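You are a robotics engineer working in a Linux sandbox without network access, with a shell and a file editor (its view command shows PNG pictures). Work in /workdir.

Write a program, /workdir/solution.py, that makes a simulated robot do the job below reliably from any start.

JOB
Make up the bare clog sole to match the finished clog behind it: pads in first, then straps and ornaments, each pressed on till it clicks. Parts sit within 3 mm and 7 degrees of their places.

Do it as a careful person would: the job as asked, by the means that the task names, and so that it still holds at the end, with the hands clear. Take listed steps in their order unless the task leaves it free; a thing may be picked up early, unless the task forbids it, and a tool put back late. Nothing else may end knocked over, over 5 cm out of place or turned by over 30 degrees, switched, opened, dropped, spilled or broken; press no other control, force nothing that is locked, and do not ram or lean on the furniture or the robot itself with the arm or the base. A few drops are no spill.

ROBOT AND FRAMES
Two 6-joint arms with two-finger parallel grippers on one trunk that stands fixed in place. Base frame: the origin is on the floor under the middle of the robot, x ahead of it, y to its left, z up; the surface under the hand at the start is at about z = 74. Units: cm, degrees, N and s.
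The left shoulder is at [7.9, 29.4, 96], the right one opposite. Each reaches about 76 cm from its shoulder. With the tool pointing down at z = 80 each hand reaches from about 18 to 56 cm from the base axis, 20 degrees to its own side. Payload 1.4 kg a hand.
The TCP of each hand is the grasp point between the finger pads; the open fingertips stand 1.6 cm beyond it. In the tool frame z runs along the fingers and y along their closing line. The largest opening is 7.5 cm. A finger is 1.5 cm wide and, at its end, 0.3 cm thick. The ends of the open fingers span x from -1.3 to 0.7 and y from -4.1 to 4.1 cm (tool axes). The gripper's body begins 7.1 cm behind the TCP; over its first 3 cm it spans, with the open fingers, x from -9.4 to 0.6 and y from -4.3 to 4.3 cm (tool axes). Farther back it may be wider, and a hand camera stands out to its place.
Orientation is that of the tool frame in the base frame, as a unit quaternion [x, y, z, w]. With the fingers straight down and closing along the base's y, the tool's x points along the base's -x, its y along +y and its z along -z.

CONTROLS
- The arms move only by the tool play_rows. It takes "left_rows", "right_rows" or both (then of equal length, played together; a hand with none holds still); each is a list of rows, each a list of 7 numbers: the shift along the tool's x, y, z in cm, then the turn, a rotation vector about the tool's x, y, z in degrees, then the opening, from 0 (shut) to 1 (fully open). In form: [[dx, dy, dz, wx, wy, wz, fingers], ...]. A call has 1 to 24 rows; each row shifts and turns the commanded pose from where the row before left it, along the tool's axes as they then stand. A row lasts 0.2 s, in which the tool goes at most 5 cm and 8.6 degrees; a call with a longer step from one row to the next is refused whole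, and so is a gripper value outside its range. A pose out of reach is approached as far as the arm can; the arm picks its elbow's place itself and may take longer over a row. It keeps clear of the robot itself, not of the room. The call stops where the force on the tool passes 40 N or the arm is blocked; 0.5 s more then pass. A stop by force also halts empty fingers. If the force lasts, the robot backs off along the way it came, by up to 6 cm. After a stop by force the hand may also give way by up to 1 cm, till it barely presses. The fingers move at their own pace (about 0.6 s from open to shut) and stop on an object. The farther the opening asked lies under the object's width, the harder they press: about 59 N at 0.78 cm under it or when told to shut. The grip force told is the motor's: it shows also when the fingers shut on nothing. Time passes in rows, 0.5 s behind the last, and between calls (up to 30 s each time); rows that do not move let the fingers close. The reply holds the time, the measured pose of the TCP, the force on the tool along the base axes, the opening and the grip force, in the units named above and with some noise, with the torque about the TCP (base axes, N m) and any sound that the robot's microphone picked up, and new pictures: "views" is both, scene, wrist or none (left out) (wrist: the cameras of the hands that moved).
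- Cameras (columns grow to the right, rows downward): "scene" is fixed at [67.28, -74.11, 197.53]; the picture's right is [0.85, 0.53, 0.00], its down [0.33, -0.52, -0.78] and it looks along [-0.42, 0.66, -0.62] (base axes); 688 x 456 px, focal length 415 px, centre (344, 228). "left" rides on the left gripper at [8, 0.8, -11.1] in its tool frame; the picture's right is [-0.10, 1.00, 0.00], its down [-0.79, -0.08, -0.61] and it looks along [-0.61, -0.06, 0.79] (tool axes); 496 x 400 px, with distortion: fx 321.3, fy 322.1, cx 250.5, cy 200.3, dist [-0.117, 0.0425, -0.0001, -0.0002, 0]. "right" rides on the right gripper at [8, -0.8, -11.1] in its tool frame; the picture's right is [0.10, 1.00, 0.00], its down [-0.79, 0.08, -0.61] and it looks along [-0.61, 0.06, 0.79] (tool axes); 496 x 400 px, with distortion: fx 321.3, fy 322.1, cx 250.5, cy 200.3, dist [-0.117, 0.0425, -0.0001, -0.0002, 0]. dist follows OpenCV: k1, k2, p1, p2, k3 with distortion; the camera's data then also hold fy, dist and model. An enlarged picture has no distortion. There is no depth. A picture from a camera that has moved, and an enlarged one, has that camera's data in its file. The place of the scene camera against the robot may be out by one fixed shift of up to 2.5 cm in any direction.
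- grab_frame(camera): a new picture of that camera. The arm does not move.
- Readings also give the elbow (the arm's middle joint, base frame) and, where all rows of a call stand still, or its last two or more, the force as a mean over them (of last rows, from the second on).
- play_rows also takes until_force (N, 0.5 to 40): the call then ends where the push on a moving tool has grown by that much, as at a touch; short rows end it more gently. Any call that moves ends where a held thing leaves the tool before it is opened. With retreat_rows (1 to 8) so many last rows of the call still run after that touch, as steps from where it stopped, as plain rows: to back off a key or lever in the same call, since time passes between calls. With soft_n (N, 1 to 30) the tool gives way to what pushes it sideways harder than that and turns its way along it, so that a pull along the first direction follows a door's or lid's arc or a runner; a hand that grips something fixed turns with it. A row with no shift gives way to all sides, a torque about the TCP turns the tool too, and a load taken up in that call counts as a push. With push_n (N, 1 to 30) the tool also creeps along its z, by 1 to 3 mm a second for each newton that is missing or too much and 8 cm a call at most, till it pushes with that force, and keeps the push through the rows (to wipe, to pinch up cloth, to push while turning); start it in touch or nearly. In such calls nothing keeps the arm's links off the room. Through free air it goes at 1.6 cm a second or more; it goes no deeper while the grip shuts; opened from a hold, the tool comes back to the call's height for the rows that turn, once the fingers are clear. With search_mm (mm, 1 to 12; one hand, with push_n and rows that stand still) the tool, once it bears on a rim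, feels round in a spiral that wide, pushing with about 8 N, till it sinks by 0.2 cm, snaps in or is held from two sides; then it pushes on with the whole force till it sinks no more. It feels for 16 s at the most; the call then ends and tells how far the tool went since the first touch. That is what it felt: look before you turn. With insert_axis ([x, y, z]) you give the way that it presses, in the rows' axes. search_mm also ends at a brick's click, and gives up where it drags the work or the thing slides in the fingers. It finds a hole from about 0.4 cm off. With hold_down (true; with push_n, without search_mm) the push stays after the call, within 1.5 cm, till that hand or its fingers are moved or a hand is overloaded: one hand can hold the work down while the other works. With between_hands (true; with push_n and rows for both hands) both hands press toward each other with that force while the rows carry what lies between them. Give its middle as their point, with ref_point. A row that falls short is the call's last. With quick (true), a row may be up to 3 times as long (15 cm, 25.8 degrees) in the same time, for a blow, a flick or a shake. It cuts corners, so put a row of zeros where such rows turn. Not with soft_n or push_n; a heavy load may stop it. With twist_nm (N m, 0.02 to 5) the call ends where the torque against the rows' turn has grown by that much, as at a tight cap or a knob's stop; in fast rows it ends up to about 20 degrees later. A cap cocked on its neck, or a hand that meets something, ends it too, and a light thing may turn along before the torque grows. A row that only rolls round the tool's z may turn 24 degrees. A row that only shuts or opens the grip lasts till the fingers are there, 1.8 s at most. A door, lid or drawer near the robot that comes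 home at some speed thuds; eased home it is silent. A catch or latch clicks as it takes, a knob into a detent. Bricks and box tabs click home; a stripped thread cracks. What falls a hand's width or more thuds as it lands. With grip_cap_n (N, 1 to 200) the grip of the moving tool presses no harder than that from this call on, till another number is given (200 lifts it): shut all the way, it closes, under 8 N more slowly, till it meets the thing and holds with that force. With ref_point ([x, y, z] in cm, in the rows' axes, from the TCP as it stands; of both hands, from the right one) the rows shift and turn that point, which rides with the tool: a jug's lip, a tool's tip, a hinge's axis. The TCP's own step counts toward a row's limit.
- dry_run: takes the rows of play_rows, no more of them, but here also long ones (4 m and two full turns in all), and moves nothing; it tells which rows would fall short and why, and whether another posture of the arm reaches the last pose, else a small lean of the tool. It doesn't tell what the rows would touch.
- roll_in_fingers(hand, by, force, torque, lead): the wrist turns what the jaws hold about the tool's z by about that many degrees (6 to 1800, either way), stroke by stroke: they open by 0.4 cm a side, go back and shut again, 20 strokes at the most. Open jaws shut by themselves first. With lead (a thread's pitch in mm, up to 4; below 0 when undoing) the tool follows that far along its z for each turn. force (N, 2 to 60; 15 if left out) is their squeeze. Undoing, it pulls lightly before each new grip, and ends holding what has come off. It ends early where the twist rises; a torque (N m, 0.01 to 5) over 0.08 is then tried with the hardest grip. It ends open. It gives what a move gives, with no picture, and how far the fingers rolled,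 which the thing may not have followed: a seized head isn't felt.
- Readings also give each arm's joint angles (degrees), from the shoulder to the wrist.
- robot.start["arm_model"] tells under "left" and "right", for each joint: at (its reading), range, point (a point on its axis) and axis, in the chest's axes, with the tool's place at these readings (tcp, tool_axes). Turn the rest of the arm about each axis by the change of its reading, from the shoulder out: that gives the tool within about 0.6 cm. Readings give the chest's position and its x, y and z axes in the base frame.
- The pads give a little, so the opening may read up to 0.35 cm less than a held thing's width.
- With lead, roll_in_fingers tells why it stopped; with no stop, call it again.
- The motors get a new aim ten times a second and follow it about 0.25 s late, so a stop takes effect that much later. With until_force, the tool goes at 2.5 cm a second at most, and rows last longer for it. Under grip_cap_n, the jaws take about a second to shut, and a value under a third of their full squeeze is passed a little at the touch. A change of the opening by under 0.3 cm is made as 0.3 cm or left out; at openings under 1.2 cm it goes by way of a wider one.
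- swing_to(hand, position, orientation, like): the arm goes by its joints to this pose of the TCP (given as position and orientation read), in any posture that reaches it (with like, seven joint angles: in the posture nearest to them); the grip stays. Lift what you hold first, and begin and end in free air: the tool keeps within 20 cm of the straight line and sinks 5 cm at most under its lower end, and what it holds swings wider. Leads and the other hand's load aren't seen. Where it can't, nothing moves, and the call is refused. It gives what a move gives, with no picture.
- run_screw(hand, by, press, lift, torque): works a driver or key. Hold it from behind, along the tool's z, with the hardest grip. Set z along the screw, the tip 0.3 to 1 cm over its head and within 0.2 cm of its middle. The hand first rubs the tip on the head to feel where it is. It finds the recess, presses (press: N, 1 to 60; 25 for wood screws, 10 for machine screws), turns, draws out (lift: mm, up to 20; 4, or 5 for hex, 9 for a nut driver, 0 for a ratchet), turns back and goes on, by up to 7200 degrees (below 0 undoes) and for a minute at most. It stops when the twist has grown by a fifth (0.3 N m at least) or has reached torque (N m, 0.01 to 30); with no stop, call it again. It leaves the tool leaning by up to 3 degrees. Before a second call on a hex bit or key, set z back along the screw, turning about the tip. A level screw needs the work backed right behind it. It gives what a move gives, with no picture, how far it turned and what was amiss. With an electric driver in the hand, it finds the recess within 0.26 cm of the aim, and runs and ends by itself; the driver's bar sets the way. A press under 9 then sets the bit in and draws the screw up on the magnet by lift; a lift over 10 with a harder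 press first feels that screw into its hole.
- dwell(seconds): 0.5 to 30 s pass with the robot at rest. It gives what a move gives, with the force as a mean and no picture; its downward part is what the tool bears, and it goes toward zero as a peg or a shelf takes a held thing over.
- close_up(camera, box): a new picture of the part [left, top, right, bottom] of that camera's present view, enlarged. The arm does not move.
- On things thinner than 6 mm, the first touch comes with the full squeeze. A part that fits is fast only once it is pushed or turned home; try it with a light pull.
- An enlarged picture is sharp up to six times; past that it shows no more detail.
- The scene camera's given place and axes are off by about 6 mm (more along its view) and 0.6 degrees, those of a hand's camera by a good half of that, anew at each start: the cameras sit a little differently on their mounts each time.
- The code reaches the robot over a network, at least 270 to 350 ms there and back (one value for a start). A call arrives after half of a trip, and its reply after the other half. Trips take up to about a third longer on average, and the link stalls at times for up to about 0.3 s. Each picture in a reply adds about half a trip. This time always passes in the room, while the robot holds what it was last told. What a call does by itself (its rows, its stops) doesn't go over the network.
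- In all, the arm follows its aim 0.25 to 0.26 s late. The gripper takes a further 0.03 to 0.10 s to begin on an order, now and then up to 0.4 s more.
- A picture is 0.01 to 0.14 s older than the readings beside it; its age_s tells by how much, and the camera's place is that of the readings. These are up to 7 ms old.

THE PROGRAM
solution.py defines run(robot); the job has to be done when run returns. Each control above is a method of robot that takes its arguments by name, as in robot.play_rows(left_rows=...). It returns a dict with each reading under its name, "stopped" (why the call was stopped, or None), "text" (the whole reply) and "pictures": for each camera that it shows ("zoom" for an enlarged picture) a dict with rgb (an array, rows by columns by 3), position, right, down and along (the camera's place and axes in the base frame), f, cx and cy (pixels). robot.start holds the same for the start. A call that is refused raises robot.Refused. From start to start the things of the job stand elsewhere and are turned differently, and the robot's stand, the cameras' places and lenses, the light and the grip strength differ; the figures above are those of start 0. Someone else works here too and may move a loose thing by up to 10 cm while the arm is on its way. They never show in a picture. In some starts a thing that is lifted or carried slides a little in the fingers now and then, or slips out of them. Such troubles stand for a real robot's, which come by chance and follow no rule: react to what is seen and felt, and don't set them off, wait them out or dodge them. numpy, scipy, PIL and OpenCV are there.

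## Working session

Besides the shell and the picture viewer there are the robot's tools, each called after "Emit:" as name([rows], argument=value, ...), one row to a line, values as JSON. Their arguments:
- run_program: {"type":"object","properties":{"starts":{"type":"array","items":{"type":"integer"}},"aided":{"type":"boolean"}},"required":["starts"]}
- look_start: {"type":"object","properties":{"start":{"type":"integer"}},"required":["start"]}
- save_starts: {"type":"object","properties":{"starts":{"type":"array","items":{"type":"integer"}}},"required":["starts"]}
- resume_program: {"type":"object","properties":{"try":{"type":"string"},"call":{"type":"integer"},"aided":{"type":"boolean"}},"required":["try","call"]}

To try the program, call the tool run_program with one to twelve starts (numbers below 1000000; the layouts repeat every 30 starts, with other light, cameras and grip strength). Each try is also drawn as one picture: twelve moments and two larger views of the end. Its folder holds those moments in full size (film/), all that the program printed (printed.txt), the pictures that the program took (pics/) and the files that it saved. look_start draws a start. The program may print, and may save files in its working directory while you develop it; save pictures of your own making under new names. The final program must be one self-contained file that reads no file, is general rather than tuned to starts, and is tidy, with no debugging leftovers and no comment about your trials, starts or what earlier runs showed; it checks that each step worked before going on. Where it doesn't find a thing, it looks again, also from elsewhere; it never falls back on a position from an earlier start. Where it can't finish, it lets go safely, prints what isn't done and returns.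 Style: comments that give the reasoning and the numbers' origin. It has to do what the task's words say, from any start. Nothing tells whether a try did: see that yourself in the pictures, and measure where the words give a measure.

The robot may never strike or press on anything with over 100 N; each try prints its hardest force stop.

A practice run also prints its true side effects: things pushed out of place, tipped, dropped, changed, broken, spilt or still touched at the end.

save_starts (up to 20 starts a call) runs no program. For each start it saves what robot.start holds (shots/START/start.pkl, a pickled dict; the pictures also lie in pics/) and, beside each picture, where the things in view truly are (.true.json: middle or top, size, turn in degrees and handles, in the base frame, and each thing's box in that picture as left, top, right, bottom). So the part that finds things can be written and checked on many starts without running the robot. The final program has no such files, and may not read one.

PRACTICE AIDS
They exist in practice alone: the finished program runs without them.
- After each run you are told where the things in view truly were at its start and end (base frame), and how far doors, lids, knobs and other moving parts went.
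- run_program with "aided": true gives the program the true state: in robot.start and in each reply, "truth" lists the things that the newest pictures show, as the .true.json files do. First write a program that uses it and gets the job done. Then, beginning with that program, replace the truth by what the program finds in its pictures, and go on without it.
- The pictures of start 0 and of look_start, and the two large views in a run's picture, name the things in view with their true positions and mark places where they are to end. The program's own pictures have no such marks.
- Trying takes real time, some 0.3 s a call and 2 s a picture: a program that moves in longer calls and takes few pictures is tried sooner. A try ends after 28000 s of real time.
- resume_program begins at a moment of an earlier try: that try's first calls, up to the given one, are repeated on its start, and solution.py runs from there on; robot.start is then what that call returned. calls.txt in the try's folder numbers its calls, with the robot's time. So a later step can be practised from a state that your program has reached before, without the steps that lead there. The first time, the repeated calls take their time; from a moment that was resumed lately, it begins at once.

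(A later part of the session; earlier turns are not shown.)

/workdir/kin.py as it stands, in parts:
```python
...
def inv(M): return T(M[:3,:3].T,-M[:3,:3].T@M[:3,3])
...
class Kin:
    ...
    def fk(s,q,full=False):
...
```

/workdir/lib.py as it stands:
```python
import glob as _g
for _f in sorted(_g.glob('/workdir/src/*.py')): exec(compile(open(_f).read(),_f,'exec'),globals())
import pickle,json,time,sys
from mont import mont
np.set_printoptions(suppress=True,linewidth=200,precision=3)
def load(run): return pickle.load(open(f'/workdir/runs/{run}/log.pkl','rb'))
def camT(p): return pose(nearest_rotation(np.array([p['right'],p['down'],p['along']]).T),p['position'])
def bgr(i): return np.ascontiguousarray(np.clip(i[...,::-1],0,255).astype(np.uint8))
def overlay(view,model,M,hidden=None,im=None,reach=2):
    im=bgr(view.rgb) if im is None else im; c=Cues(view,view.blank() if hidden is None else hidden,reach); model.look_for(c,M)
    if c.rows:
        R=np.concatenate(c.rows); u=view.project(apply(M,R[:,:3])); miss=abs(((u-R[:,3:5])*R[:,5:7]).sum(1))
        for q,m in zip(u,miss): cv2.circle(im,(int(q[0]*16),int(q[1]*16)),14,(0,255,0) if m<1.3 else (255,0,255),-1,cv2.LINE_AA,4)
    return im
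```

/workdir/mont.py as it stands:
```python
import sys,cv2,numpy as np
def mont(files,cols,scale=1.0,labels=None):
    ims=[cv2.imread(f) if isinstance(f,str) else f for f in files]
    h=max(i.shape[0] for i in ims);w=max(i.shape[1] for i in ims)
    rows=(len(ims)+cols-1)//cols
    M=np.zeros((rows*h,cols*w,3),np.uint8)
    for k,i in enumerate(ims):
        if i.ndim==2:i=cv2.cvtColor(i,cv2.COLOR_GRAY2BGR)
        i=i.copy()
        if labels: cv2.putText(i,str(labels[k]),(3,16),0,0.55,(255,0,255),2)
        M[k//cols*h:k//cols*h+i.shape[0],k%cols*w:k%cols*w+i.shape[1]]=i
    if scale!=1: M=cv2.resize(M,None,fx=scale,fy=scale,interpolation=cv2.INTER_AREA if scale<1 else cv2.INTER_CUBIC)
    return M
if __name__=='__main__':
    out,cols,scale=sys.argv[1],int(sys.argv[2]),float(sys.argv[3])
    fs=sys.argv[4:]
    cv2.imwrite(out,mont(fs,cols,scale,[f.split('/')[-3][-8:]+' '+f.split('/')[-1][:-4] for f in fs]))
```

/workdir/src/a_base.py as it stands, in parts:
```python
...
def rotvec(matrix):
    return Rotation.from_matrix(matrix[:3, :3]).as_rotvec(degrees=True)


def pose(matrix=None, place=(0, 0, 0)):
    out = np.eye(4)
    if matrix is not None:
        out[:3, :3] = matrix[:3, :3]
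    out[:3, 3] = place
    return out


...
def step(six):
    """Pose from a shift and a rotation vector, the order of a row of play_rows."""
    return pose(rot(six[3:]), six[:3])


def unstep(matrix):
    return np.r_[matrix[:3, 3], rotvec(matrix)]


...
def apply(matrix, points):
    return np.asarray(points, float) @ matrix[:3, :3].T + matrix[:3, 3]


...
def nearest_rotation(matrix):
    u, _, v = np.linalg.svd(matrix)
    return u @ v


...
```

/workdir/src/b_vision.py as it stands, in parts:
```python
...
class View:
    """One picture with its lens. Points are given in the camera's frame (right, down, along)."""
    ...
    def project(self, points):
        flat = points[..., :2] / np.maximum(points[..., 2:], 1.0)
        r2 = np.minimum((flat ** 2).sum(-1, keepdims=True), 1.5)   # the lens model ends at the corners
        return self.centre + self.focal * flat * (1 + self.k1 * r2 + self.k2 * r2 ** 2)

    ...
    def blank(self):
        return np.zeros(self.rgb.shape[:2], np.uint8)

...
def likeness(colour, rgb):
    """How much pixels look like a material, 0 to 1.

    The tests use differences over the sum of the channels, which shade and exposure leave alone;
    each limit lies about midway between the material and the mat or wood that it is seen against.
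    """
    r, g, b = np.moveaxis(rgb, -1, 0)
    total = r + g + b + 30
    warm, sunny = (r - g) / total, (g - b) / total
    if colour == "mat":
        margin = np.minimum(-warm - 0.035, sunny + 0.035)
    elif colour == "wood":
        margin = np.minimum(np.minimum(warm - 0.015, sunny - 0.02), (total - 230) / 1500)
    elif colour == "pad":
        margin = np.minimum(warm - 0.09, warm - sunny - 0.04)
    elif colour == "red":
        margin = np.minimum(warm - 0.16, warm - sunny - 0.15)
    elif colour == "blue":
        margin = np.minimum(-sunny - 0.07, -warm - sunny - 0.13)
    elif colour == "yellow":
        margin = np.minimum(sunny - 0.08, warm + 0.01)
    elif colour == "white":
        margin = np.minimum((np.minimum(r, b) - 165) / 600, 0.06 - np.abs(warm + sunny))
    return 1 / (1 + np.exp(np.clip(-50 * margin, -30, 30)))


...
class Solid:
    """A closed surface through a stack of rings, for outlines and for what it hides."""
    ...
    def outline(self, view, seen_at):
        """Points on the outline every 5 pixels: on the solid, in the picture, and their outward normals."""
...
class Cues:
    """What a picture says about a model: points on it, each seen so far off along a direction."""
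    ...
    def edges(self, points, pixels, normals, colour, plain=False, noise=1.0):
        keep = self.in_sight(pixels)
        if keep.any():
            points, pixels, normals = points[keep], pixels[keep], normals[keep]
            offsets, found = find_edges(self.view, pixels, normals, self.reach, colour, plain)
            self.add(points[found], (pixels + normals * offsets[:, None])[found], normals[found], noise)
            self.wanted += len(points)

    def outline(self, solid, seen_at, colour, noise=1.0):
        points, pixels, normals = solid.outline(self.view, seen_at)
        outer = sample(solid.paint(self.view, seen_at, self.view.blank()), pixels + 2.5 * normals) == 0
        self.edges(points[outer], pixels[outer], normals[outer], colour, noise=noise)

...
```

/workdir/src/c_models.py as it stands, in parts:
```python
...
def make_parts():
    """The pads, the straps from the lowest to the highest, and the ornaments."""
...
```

```bash
cd /workdir; cat > t14.py <<'E'
from lib import *
from kin import Kin,J
L=load('011_start4'); K={h:Kin(L['start'],h) for h in('left','right')}
E=[e for e in L['log'] if e.get('tag') in('a','b','z')]
for i in (0,8,16,24):
    for e in E[i:i+8]:
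        h=e['h']; k=K[h]; C=k.fk(e['qc']); P=k.fk(e['qm'])
        qr=np.array(e['r'][h+'_joint angles'])[J]
        print(e['tag'],'qc',e['qc'].round(2),'qr',qr,'qm-qr',(e['qm']-qr).round(2),'dp',(P[:3,3]-C[:3,3]).round(2),'dr',rotvec(P[:3,:3]@C[:3,:3].T).round(2),e['r']['time_s'])
    print()
E
python3 t14.py
```

```text
a qc [ 17.71  24.19  82.18  66.63  88.44 -80.31] qr [ 17.3  24.9  81.8  66.2  88.7 -81. ] qm-qr [-0.03 -0.01  0.06 -0.09 -0.03 -0.02] dp [ 0.47  0.26 -0.27] dr [ 0.25 -0.25 -0.24] 8.2
a qc [ 18.01  23.89  82.48  66.93  88.14 -80.01] qr [ 17.7  24.6  82.4  66.4  88.6 -80.4] qm-qr [ 0.02  0.09 -0.04  0.03 -0.02 -0.08] dp [ 0.35  0.24 -0.42] dr [ 0.52  0.   -0.13] 9.2
a qc [ 18.11  23.79  82.58  67.03  88.04 -79.91] qr [ 17.8  24.6  82.4  66.6  88.5 -80.1] qm-qr [ 0.05  0.06  0.04 -0.01 -0.03  0.07] dp [ 0.3   0.23 -0.46] dr [0.51 0.13 0.19] 10.2
z qc [ 18.11  23.79  82.58  67.03  88.04 -79.91] qr [ 17.9  24.6  82.5  66.6  88.5 -80.1] qm-qr [-0.05  0.03 -0.02 -0.02 -0.03  0.  ] dp [ 0.29  0.23 -0.46] dr [0.52 0.13 0.12] 11.6
b qc [ 16.21  29.49  76.88  63.23  91.84 -83.71] qr [ 16.3  29.   77.1  64.   91.3 -83.3] qm-qr [-0.   -0.03  0.12 -0.12 -0.02  0.04] dp [-0.47 -0.1   0.12] dr [-0.47  0.62  0.26] 13.8
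b qc [ 16.11  29.59  76.78  63.13  91.94 -83.81] qr [ 16.3  29.2  76.8  64.   91.3 -83.3] qm-qr [-0.05  0.05 -0.05  0.07 -0.03 -0.  ] dp [-0.45 -0.18  0.14] dr [-0.56  0.74  0.24] 14.9
b qc [ 16.01  29.69  76.68  63.03  92.04 -83.91] qr [ 16.1  29.2  76.8  63.4  91.5 -83.9] qm-qr [ 0.01 -0.01  0.06 -0.09 -0.07  0.02] dp [-0.23 -0.19  0.21] dr [-0.58  0.13 -0.18] 15.9
b qc [ 15.41  30.29  76.08  62.43  92.64 -84.51] qr [ 15.5  29.9  76.   63.3  92.1 -84.2] qm-qr [-0.03  0.01 -0.02 -0.03 -0.05  0.1 ] dp [-0.35 -0.13  0.22] dr [-0.54  0.49  0.23] 17.2

a qc [-4.38 45.17 50.25 73.1  91.87 57.1 ] qr [-4.2 45.6 50.6 73.  91.4 57.3] qm-qr [-0.01 -0.05  0.17 -0.05 -0.    0.09] dp [-0.11 -0.3  -0.52] dr [-0.58  0.71  0.02] 24.0
a qc [-4.68 44.87 50.55 72.8  92.17 56.8 ] qr [-4.3 45.4 50.8 72.7 91.8 57.1] qm-qr [-0.05 -0.   -0.06  0.12 -0.03  0.02] dp [-0.07 -0.42 -0.5 ] dr [-0.51  0.7  -0.11] 25.1
a qc [-4.78 44.77 50.65 72.7  92.27 56.7 ] qr [-4.6 45.4 50.8 72.7 91.8 57. ] qm-qr [ 0.07  0.14 -0.21  0.17  0.04 -0.07] dp [-0.06 -0.36 -0.58] dr [-0.54  0.84 -0.12] 26.1
z qc [-4.78 44.77 50.65 72.7  92.27 56.7 ] qr [-4.6 45.4 50.8 72.7 91.8 57. ] qm-qr [ 0.06  0.15 -0.27  0.23  0.03 -0.08] dp [-0.06 -0.35 -0.56] dr [-0.54  0.84 -0.12] 27.5
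b qc [-2.88 50.47 44.95 76.5  88.47 60.5 ] qr [-3.1 50.  44.8 76.9 89.  60.3] qm-qr [ 0.05 -0.07  0.12 -0.09  0.07  0.08] dp [-0.09  0.32  0.4 ] dr [ 0.63 -0.23  0.14] 29.9
b qc [-2.78 50.57 44.85 76.6  88.37 60.6 ] qr [-3.  50.1 44.6 76.9 89.  60.4] qm-qr [-0.   -0.09  0.15 -0.01  0.08  0.03] dp [-0.06  0.4   0.44] dr [ 0.75 -0.33  0.15] 30.9
b qc [-2.68 50.67 44.75 76.7  88.27 60.7 ] qr [-2.9 50.3 44.3 77.2 88.6 60.5] qm-qr [-0.    0.01  0.03 -0.07  0.02 -0.03] dp [-0.02  0.3   0.44] dr [ 0.4  -0.32  0.04] 32.0
b qc [-2.08 51.27 44.15 77.3  87.67 61.3 ] qr [-2.4 50.3 44.9 76.9 88.1 61. ] qm-qr [ 0.03  0.03 -0.03 -0.    0.02  0.03] dp [-0.03  0.38  0.4 ] dr [ 0.51 -0.61  0.08] 33.2

a qc [  9.39   8.08 117.15  46.4   91.76  62.07] qr [  9.5   7.2 118.   46.9  91.2  61.4] qm-qr [-0.04  0.05 -0.06 -0.02 -0.06  0.08] dp [-0.63 -0.09  0.09] dr [-0.45  0.54 -0.74] 37.7
a qc [  9.09   8.38 116.85  46.1   92.06  62.37] qr [  9.2   7.8 117.6  46.4  91.6  61.9] qm-qr [ 0.   -0.06  0.07 -0.07  0.08  0.06] dp [-0.55 -0.07 -0.03] dr [-0.25  0.48 -0.58] 38.7
a qc [  8.99   8.48 116.75  46.    92.16  62.47] qr [  9.    8.  117.2  46.4  91.6  61.9] qm-qr [ 0.01  0.03  0.01  0.04 -0.04 -0.02] dp [-0.47 -0.09  0.04] dr [-0.42  0.54 -0.7 ] 39.7
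z qc [  8.99   8.48 116.75  46.    92.16  62.47] qr [  9.    8.  117.2  46.4  91.6  61.9] qm-qr [ 0.05 -0.06  0.08 -0.05  0.04  0.05] dp [-0.46 -0.09  0.05] dr [-0.37  0.43 -0.64] 41.1
b qc [ 10.89   2.78 122.45  49.8   88.36  58.67] qr [ 10.9   3.2 122.1  49.5  89.1  59.4] qm-qr [ 0.05  0.08 -0.01  0.01  0.02  0.05] dp [ 0.34  0.1  -0.12] dr [ 0.65 -0.25  0.79] 43.3
b qc [ 10.99   2.68 122.55  49.9   88.26  58.57] qr [ 10.8   2.9 122.5  49.7  88.7  58.7] qm-qr [ 0.05  0.12 -0.07  0.05  0.03  0.05] dp [ 0.15  0.17 -0.13] dr [ 0.46 -0.01  0.36] 44.5
b qc [ 11.09   2.58 122.65  50.    88.16  58.47] qr [ 10.9   2.9 122.5  49.7  88.7  58.8] qm-qr [ 0.04  0.06 -0.03  0.07  0.03  0.04] dp [ 0.23  0.18 -0.13] dr [ 0.53 -0.12  0.57] 45.5
b qc [ 11.69   1.98 123.25  50.6   87.56  57.87] qr [ 11.3   2.6 122.8  50.3  88.   58.3] qm-qr [-0.02 -0.03  0.02 -0.03 -0.01  0.03] dp [ 0.43  0.21 -0.11] dr [ 0.35 -0.22  0.9 ] 46.7

a qc [ 32.25  25.19  97.39  50.26  87.98 -28.87] qr [ 32.   24.3  98.1  50.1  88.2 -28.5] qm-qr [-0.05 -0.06  0.14 -0.1  -0.04  0.04] dp [-0.1   0.32  0.22] dr [-0.07 -0.36  0.73] 52.0
a qc [ 32.55  25.49  97.09  50.56  87.68 -29.17] qr [ 32.4  24.9  97.5  50.6  88.1 -28.8] qm-qr [-0.01  0.03  0.07 -0.04  0.05  0.  ] dp [-0.06  0.29  0.15] dr [ 0.33 -0.28  0.59] 53.0
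a qc [ 32.65  25.59  96.99  50.66  87.58 -29.27] qr [ 32.5  24.9  97.6  50.6  88.1 -28.8] qm-qr [-0.01  0.02 -0.09  0.03 -0.06 -0.04] dp [-0.06  0.28  0.2 ] dr [ 0.25 -0.36  0.64] 54.0
z qc [ 32.65  25.59  96.99  50.66  87.58 -29.27] qr [ 32.5  24.9  97.6  50.6  88.1 -28.8] qm-qr [-0.01  0.03 -0.13  0.06 -0.06 -0.05] dp [-0.05  0.28  0.21] dr [ 0.25 -0.36  0.64] 55.4
b qc [ 30.75  19.89 102.69  46.86  91.38 -25.47] qr [ 30.9  20.7 102.3  47.2  91.1 -26. ] qm-qr [ 0.   -0.03  0.08 -0.08  0.01 -0.03] dp [-0.08 -0.11 -0.33] dr [ 0.24  0.72 -0.75] 57.6
b qc [ 30.65  19.79 102.79  46.76  91.48 -25.37] qr [ 30.8  20.7 102.4  47.2  91.1 -25.8] qm-qr [-0.03  0.01 -0.07  0.04 -0.11 -0.09] dp [-0.12 -0.13 -0.36] dr [ 0.15  1.01 -0.72] 58.7
b qc [ 30.55  19.69 102.89  46.66  91.58 -25.27] qr [ 30.8  20.6 102.4  47.2  91.1 -25.8] qm-qr [ 0.02  0.11 -0.09  0.06  0.02 -0.05] dp [-0.16 -0.21 -0.37] dr [ 0.24  1.09 -0.93] 59.7
b qc [ 29.95  19.09 103.49  46.06  92.18 -24.67] qr [ 30.2  19.8 102.9  46.6  91.9 -25. ] qm-qr [ 0.01 -0.01  0.07 -0.07  0.09 -0.01] dp [-0.07 -0.18 -0.2 ] dr [ 0.23  0.64 -0.63] 60.9
```

```bash
cd /workdir
cat > t15.py <<'E'
from lib import *
L=load('008_start11'); ims=[];labs=[]
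for e in L['log']:
    if e.get('tag')=='fing' and e['h']=='left':
        ims.append(bgr(e['pic']['rgb'])); labs.append('%s %s'%(e['kind'],e['r']['left_grip_width']))
print(labs)
cv2.imwrite('v/a.png',np.vstack([np.hstack([cv2.resize(i,(496,400)) for i in ims[k:k+3]]) for k in (0,3)]))
E
python3 t15.py; cat mont.py
```

```text
['pic 7.51', 'zoom 7.51', 'pic 3.81', 'zoom 3.81', 'pic 1.9', 'zoom 1.9', 'pic 0.0', 'zoom 0.0']
import sys,cv2,numpy as np
def mont(files,cols,scale=1.0,labels=None):
    ims=[cv2.imread(f) if isinstance(f,str) else f for f in files]
    h=max(i.shape[0] for i in ims);w=max(i.shape[1] for i in ims)
    rows=(len(ims)+cols-1)//cols
    M=np.zeros((rows*h,cols*w,3),np.uint8)
    for k,i in enumerate(ims):
        if i.ndim==2:i=cv2.cvtColor(i,cv2.COLOR_GRAY2BGR)
        i=i.copy()
        if labels: cv2.putText(i,str(labels[k]),(3,16),0,0.55,(255,0,255),2)
        M[k//cols*h:k//cols*h+i.shape[0],k%cols*w:k%cols*w+i.shape[1]]=i
    if scale!=1: M=cv2.resize(M,None,fx=scale,fy=scale,interpolation=cv2.INTER_AREA if scale<1 else cv2.INTER_CUBIC)
    return M
if __name__=='__main__':
    out,cols,scale=sys.argv[1],int(sys.argv[2]),float(sys.argv[3])
    fs=sys.argv[4:]
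    cv2.imwrite(out,mont(fs,cols,scale,[f.split('/')[-3][-8:]+' '+f.split('/')[-1][:-4] for f in fs]))
```

View /workdir/v/a.png

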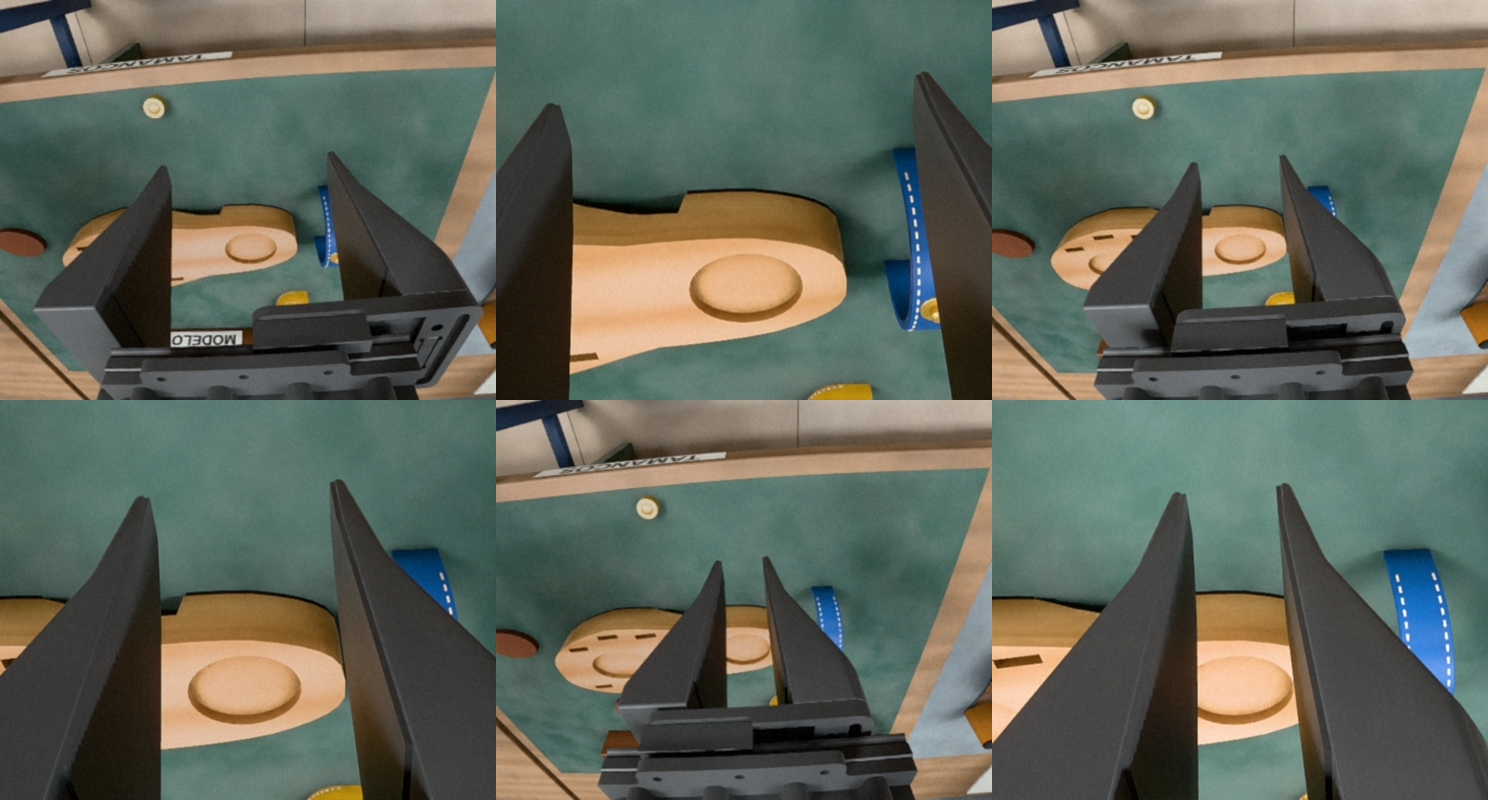

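```bash
cd /workdir; python3 - <<'E'
import re
s=open('src/b_vision.py').read()
s=s.replace('''    elif colour == "white":''','''    elif colour == "finger":
        margin = np.minimum(warm + 0.05, (330 - total) / 1500)
    elif colour == "white":''')
open('src/b_vision.py','w').write(s)
E
cat > t16.py <<'E'
from lib import *
from scipy.optimize import least_squares
MOUNT={'left':step([8.03,.83,-11.05,-28.4,-31.3,91.8]),'right':step([8.07,-.75,-11.15,-30.6,-27.7,81.1])}
obs=[]
for run in('008_start11','008_start12','008_start17'):
    L=load(run)
    for h in MOUNT:
        ms=[]
        for e in L['log']:
            if e['kind']=='pic' and e['h']==h:
                r=e['r']; ms.append(inv(pose(Rotation.from_quat(r[h+'_orientation']).as_matrix(),r[h+'_position']))@camT(e['pic']))
        m=np.mean(ms,0); m[:3,:3]=nearest_rotation(m[:3,:3]); print(run,h,unstep(m))
        obs.append((run,h,m,[(View(e['pic']),e['r'][h+'_grip_width'],e['kind']) for e in L['log'] if e.get('tag')=='fing' and e['h']==h]))
def solids(p,gap):
    t0,t1,zk,tk,tb,xf,xb0,xb1,xfk,g0,z1=p
    lev=[(1.6,0.55,xb0+.1,t0),(z1,0.6,xb0,t1),(zk,xfk,xb0+(xb1-xb0)*(z1-zk)/(z1+6),tk),(-6,xf,xb1,tb)]
    return [Solid([[(f,s*(gap/2+g0),z),(f,s*(gap/2+g0+t),z),(b,s*(gap/2+g0+min(t,.3)),z),(b,s*(gap/2+g0),z)] for z,f,b,t in lev]) for s in(-1,1)]
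p=np.array([.2,.3,-1.3,1.0,4.0,.6,-.5,-9.4,.6,0,1.45]); p0=p.copy(); sp=np.array([.2,.2,1,1,2,.2,.5,2,.2,.05,.1])
X=np.zeros((6,6))
def param_points(p,gap,idx):
    S=solids(p,gap); P=np.vstack([s.points for s in S]); return idx@P
for it,reach in enumerate((14,12,8,6,4,3,2,2)):
    data=[]
    for i,(run,h,m,vs) in enumerate(obs):
        for v,gap,kind in vs:
            if gap<1 or(it<2 and kind=='zoom'): continue
            M=inv(m)@step(X[i]); S=solids(p,gap); allP=np.vstack([s.points for s in S])
            for k,s in enumerate(S):
                c=Cues(v,v.blank(),reach*(2 if kind=='zoom' and reach>3 else 1)); c.outline(s,M,'finger'); R=np.concatenate(c.rows); R=R[R[:,2]>-4.8]
                # barycentric on the edges
                E=s.edges[:,:2]; a=s.points[E[:,0]]; d=s.points[E[:,1]]-a
                t=np.clip(((R[:,None,:3]-a)*d).sum(2)/((d*d).sum(1)+1e-9),0,1); dist=np.linalg.norm(a+t[...,None]*d-R[:,None,:3],axis=2); j=dist.argmin(1)
                W=np.zeros((len(R),len(allP))); n=np.arange(len(R)); W[n,E[j,0]+k*len(s.points)]+=1-t[n,j]; W[n,E[j,1]+k*len(s.points)]+=t[n,j]
                data.append((i,v,gap,W,R))
    def res(x):
        pp=x[:len(p)]; XX=x[len(p):].reshape(6,6); o=[]; cache={}
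        for i,v,gap,W,R in data:
            if gap not in cache: cache[gap]=np.vstack([s.points for s in solids(pp,gap)])
            u=v.project(apply(inv(obs[i][2])@step(XX[i]),W@cache[gap])); o.append(((u-R[:,3:5])*R[:,5:7]).sum(1)*.3)
        return np.r_[np.concatenate(o),(pp-p0)/sp*.3,(XX/[.4,.4,.4,.4,.4,.4]).ravel()*.3]
    s=least_squares(res,np.r_[p,X.ravel()],loss='cauchy',f_scale=max(.25,reach/12),max_nfev=6)
    p=s.x[:len(p)]; X=s.x[len(p):].reshape(6,6); r=s.fun[:-47]/.3
    print(reach,p,len(r),np.median(abs(r)))
print(X)
ims=[]
for i in (0,1,3):
  for k in (0,3):
    v,gap,kind=obs[i][3][k]; im=bgr(v.rgb*1.3)
    for s in solids(p,gap):
        for q in s.outline(v,inv(obs[i][2])@step(X[i]))[1]: cv2.circle(im,(int(q[0]*16),int(q[1]*16)),12,(0,255,0),-1,cv2.LINE_AA,4)
    ims.append(im)
cv2.imwrite('v/a.png',mont(ims,3))
E
time python3 t16.py
```

```text
008_start11 left [  8.019   0.833 -11.04  -28.361 -31.372  91.744]
008_start11 right [  8.093  -0.752 -11.166 -30.457 -27.666  81.086]
008_start12 left [  8.001   0.822 -11.036 -28.462 -31.361  91.809]
008_start12 right [  8.073  -0.715 -11.148 -30.602 -27.724  81.143]
008_start17 left [  8.048   0.846 -11.052 -28.453 -31.314  91.801]
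008_start17 right [  8.102  -0.809 -11.158 -30.624 -27.712  81.137]
14 [ 0.206  0.28  -1.395  0.828  3.305 -0.135 -0.495 -8.93   0.724  0.085  1.402] 1975 1.932539796477378
12 [ 0.184  0.19  -1.461  0.652  3.12   0.118 -0.558 -8.532  0.776  0.068  1.39 ] 2234 0.903741950942287
8 [ 0.232  0.235 -1.334  0.736  2.694  0.633 -0.775 -5.988  0.649  0.038  1.428] 5810 0.7184136142910433
6 [ 0.239  0.249 -1.292  0.741  2.714  0.614 -0.843 -5.973  0.625  0.031  1.485] 5770 0.43696408055619307
4 [ 0.19   0.245 -1.302  0.718  2.652  0.682 -0.891 -5.694  0.659  0.041  1.54 ] 5743 0.3430352877964602
3 [ 0.2    0.248 -1.26   0.729  2.675  0.648 -0.912 -5.733  0.623  0.033  1.511] 5514 0.3126657369196174
2 [ 0.408  0.255 -1.235  0.735  2.693  0.641 -0.89  -5.747  0.617  0.027  1.513] 5208 0.28114667185071973
2 [ 0.401  0.257 -1.23   0.737  2.7    0.634 -0.876 -5.77   0.616  0.025  1.517] 5168 0.27989559391995056
[[-0.021 -0.139  0.313  0.305 -0.668  0.196]
 [ 0.533 -0.265 -0.468  0.204  0.134 -0.025]
 [-0.074 -0.15   0.291  0.351 -0.222  0.083]
 [-0.069  0.013 -0.12   0.142  0.056  0.09 ]
 [-0.144  0.606  0.041 -0.121 -0.053  0.094]
 [-0.148 -0.268 -0.075 -0.134 -0.196 -0.101]]
real	0m9.888s
user	0m12.934s
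sys	0m0.328s
```

View /workdir/v/a.png

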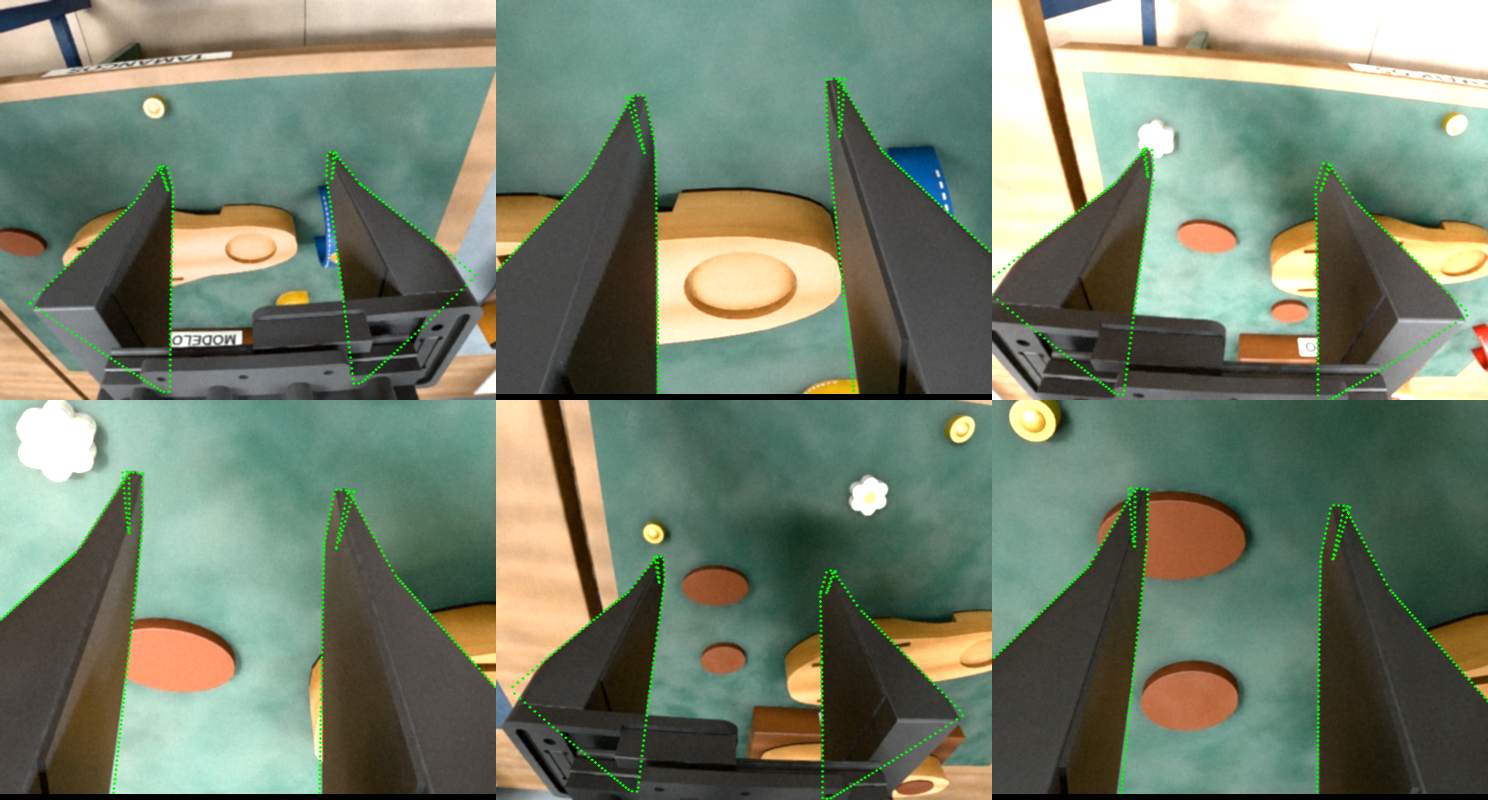

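```bash
cd /workdir
cat > t17.py <<'E'
from lib import *
ims=[];labs=[]
for s in range(30):
    d=pickle.load(open(f'shots/{s}/start.pkl','rb')); best=None
    for c in('scene','left','right'):
        for t in json.load(open(f'shots/{s}/pics/000_{c}.true.json'))['things']:
            if t['name']=='finished clog' and c=='scene':
                b=t['box']; im=bgr(d['pictures'][c]['rgb']); cx,cy=(b[0]+b[2])//2,(b[1]+b[3])//2; w=int(max(b[2]-b[0],b[3]-b[1])*.45)+2
                best=cv2.resize(cv2.getRectSubPix(im,(2*w,2*w),(cx,cy)),(180,180),interpolation=cv2.INTER_CUBIC)
    if best is not None: ims.append(best);labs.append(s)
cv2.imwrite('v/a.png',mont(ims,8,1,labs))
for s in range(0,30,2):
    d=pickle.load(open(f'shots/{s}/start.pkl','rb')); o=[]
    for c in('left','right'):
        im=d['pictures'][c]['rgb'].astype(np.float32); m=likeness('mat',im)>.5
        o.append((np.median(im[m],0),np.median(im[340:380,200:300].reshape(-1,3),0)))
    print(s,*[x for a in o for x in a])
E
python3 t17.py
```

```text
0 [ 79. 110.  99.] [60. 59. 55.] [60. 79. 70.] [28. 23. 19.]
2 [ 79. 104.  98.] [87. 88. 92.] [ 92. 120. 112.] [44. 41. 40.]
4 [63. 91. 86.] [39. 41. 44.] [66. 93. 88.] [21. 21. 22.]
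6 [ 77. 102.  93.] [60. 58. 57.] [55. 77. 67.] [59. 57. 54.]
8 [ 71. 100.  89.] [53. 52. 50.] [68. 97. 86.] [25. 20. 13.]
10 [ 88. 105.  93.] [45. 37. 35.] [78. 95. 85.] [19. 11.  7.]
12 [73. 97. 85.] [50. 48. 45.] [52. 77. 66.] [46. 46. 43.]
14 [72. 99. 95.] [41. 42. 47.] [67. 95. 91.] [28. 28. 31.]
16 [69. 93. 82.] [54. 54. 55.] [51. 74. 64.] [42. 42. 42.]
18 [63.5 85.  76. ] [38. 34. 34.] [63. 86. 75.] [46. 43. 42.]
20 [ 75. 100.  87.] [58. 56. 51.] [61. 88. 80.] [21. 20. 17.]
22 [69. 97. 90.] [30. 24. 20.] [52. 74. 65.] [21. 15. 13.]
24 [63. 86. 78.] [41. 39. 39.] [72. 97. 86.] [104.   76.5  47.5]
26 [ 79. 103.  91.] [84. 79. 76.] [ 80. 107.  91.] [43. 38. 31.]
28 [ 71. 101.  96.] [52.5 51.  48.5] [61. 79. 70.] [23. 16. 14.]
```

View /workdir/v/a.png

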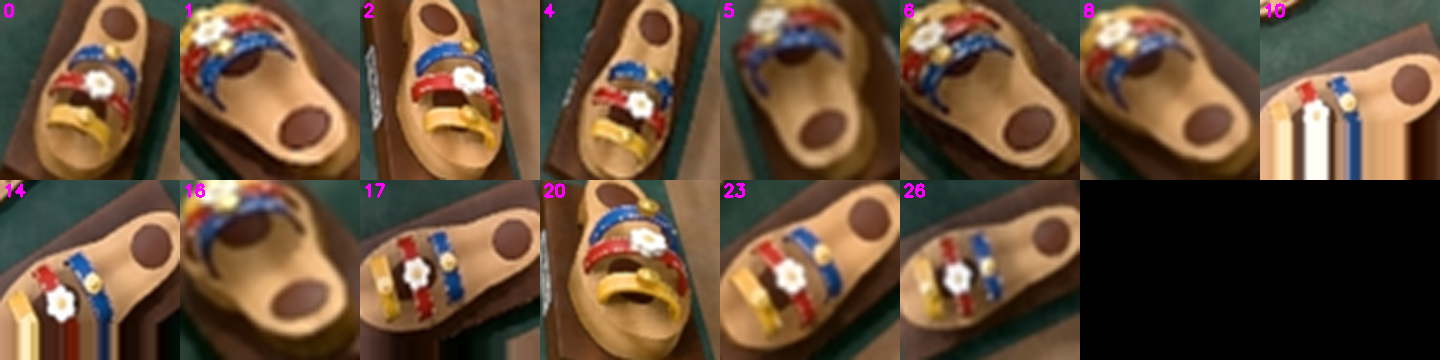

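```bash
cd /workdir; cat > t18.py <<'E'
from lib import *
pads,straps,orn=make_parts(); P={'long clog pad':pads[0],'round clog pad':pads[1],'yellow clog strap':straps[0],'red clog strap':straps[1],'blue clog strap':straps[2],'brass ornament':orn[0],'flower ornament':orn[2]}
C={}
ims=[]
for s in range(30):
    d=pickle.load(open(f'shots/{s}/start.pkl','rb'))
    for c in('left','right'):
        v=View(d['pictures'][c]); m=likeness('mat',v.rgb)>.5; C.setdefault('mat',[]).append(v.rgb[cv2.erode(m.astype(np.uint8),np.ones((5,5)))>0][::200])
        for t in json.load(open(f'shots/{s}/pics/000_{c}.true.json'))['things']:
            b=t['box']
            if (t['name'] in P or t['name']=='bare clog sole') and b[3]<175 and b[1]>3 and b[0]>3 and b[2]<490:
                sub=v.rgb[b[1]:b[3],b[0]:b[2]]; k=cv2.erode((likeness('mat',sub)<.2).astype(np.uint8),np.ones((3,3)),borderValue=0)>0
                if k.sum()>20: C.setdefault(t['name'],[]).append(sub[k][::max(1,k.sum()//150)])
W=np.full((800,800,3),128,np.uint8); W2=W.copy()
for n,l in C.items():
    a=np.concatenate(l); tot=a.sum(1)+30; w=(a[:,0]-a[:,1])/tot; su=(a[:,1]-a[:,2])/tot
    print(n,len(l),'warm',np.percentile(w,[3,15,50,85,97]),'sunny',np.percentile(su,[3,15,50,85,97]),'tot',np.percentile(tot,[3,50,97]).round())
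    for x,y,c in zip(w,su,a): cv2.circle(W,(int(300+x*1000),int(400-y*1000)),1,tuple(int(k) for k in c[::-1]),-1)
for g in range(-3,6): cv2.line(W,(300+g*100,0),(300+g*100,800),(0,0,0) if g==0 else (100,100,100),1); cv2.line(W,(0,400+g*100),(800,400+g*100),(0,0,0) if g==0 else (100,100,100),1)
cv2.imwrite('v/a.png',W)
E
python3 t18.py
```

```text
Traceback (most recent call last):
  File "/workdir/t18.py", line 10, in <module>
    b=t['box']
      ~^^^^^^^
KeyError: 'box'
```

View /workdir/v/a.png

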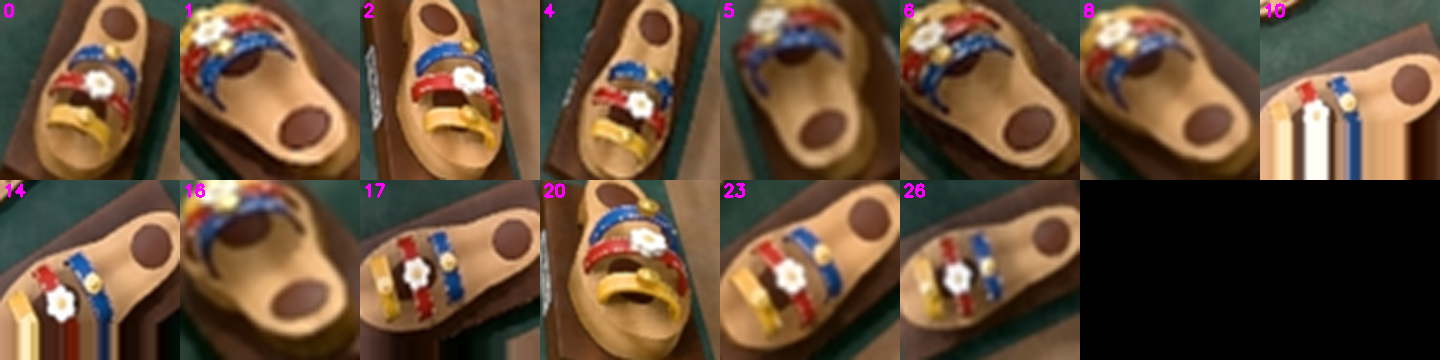

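```bash
cd /workdir; sed -i "s/b=t\['box'\]/b=t.get('box',[0,0,0,0])/" t18.py; python3 t18.py
```

```text
mat 60 warm [-0.142 -0.112 -0.087 -0.067 -0.053] sunny [0.011 0.019 0.032 0.045 0.057] tot [183. 290. 399.]
brass ornament 61 warm [0.016 0.033 0.059 0.083 0.103] sunny [0.056 0.079 0.135 0.193 0.271] tot [211. 555. 714.]
flower ornament 32 warm [-0.004 -0.001  0.002  0.025  0.062] sunny [-0.     0.001  0.01   0.054  0.144] tot [439. 734. 794.]
blue clog strap 15 warm [-0.286 -0.248 -0.172 -0.079  0.077] sunny [-0.251 -0.234 -0.186 -0.114  0.127] tot [128. 326. 568.]
round clog pad 7 warm [0.1   0.145 0.168 0.2   0.228] sunny [0.038 0.046 0.067 0.094 0.111] tot [124. 267. 406.]
long clog pad 22 warm [0.12  0.147 0.175 0.21  0.232] sunny [0.038 0.048 0.069 0.095 0.124] tot [159. 270. 373.]
red clog strap 4 warm [0.068 0.089 0.293 0.534 0.59 ] sunny [0.015 0.033 0.065 0.085 0.122] tot [153. 329. 537.]
bare clog sole 1 warm [0.084 0.09  0.104 0.123 0.147] sunny [0.067 0.074 0.087 0.108 0.141] tot [304. 594. 642.]
yellow clog strap 3 warm [0.059 0.073 0.105 0.136 0.153] sunny [0.111 0.136 0.198 0.321 0.347] tot [237. 448. 609.]
```

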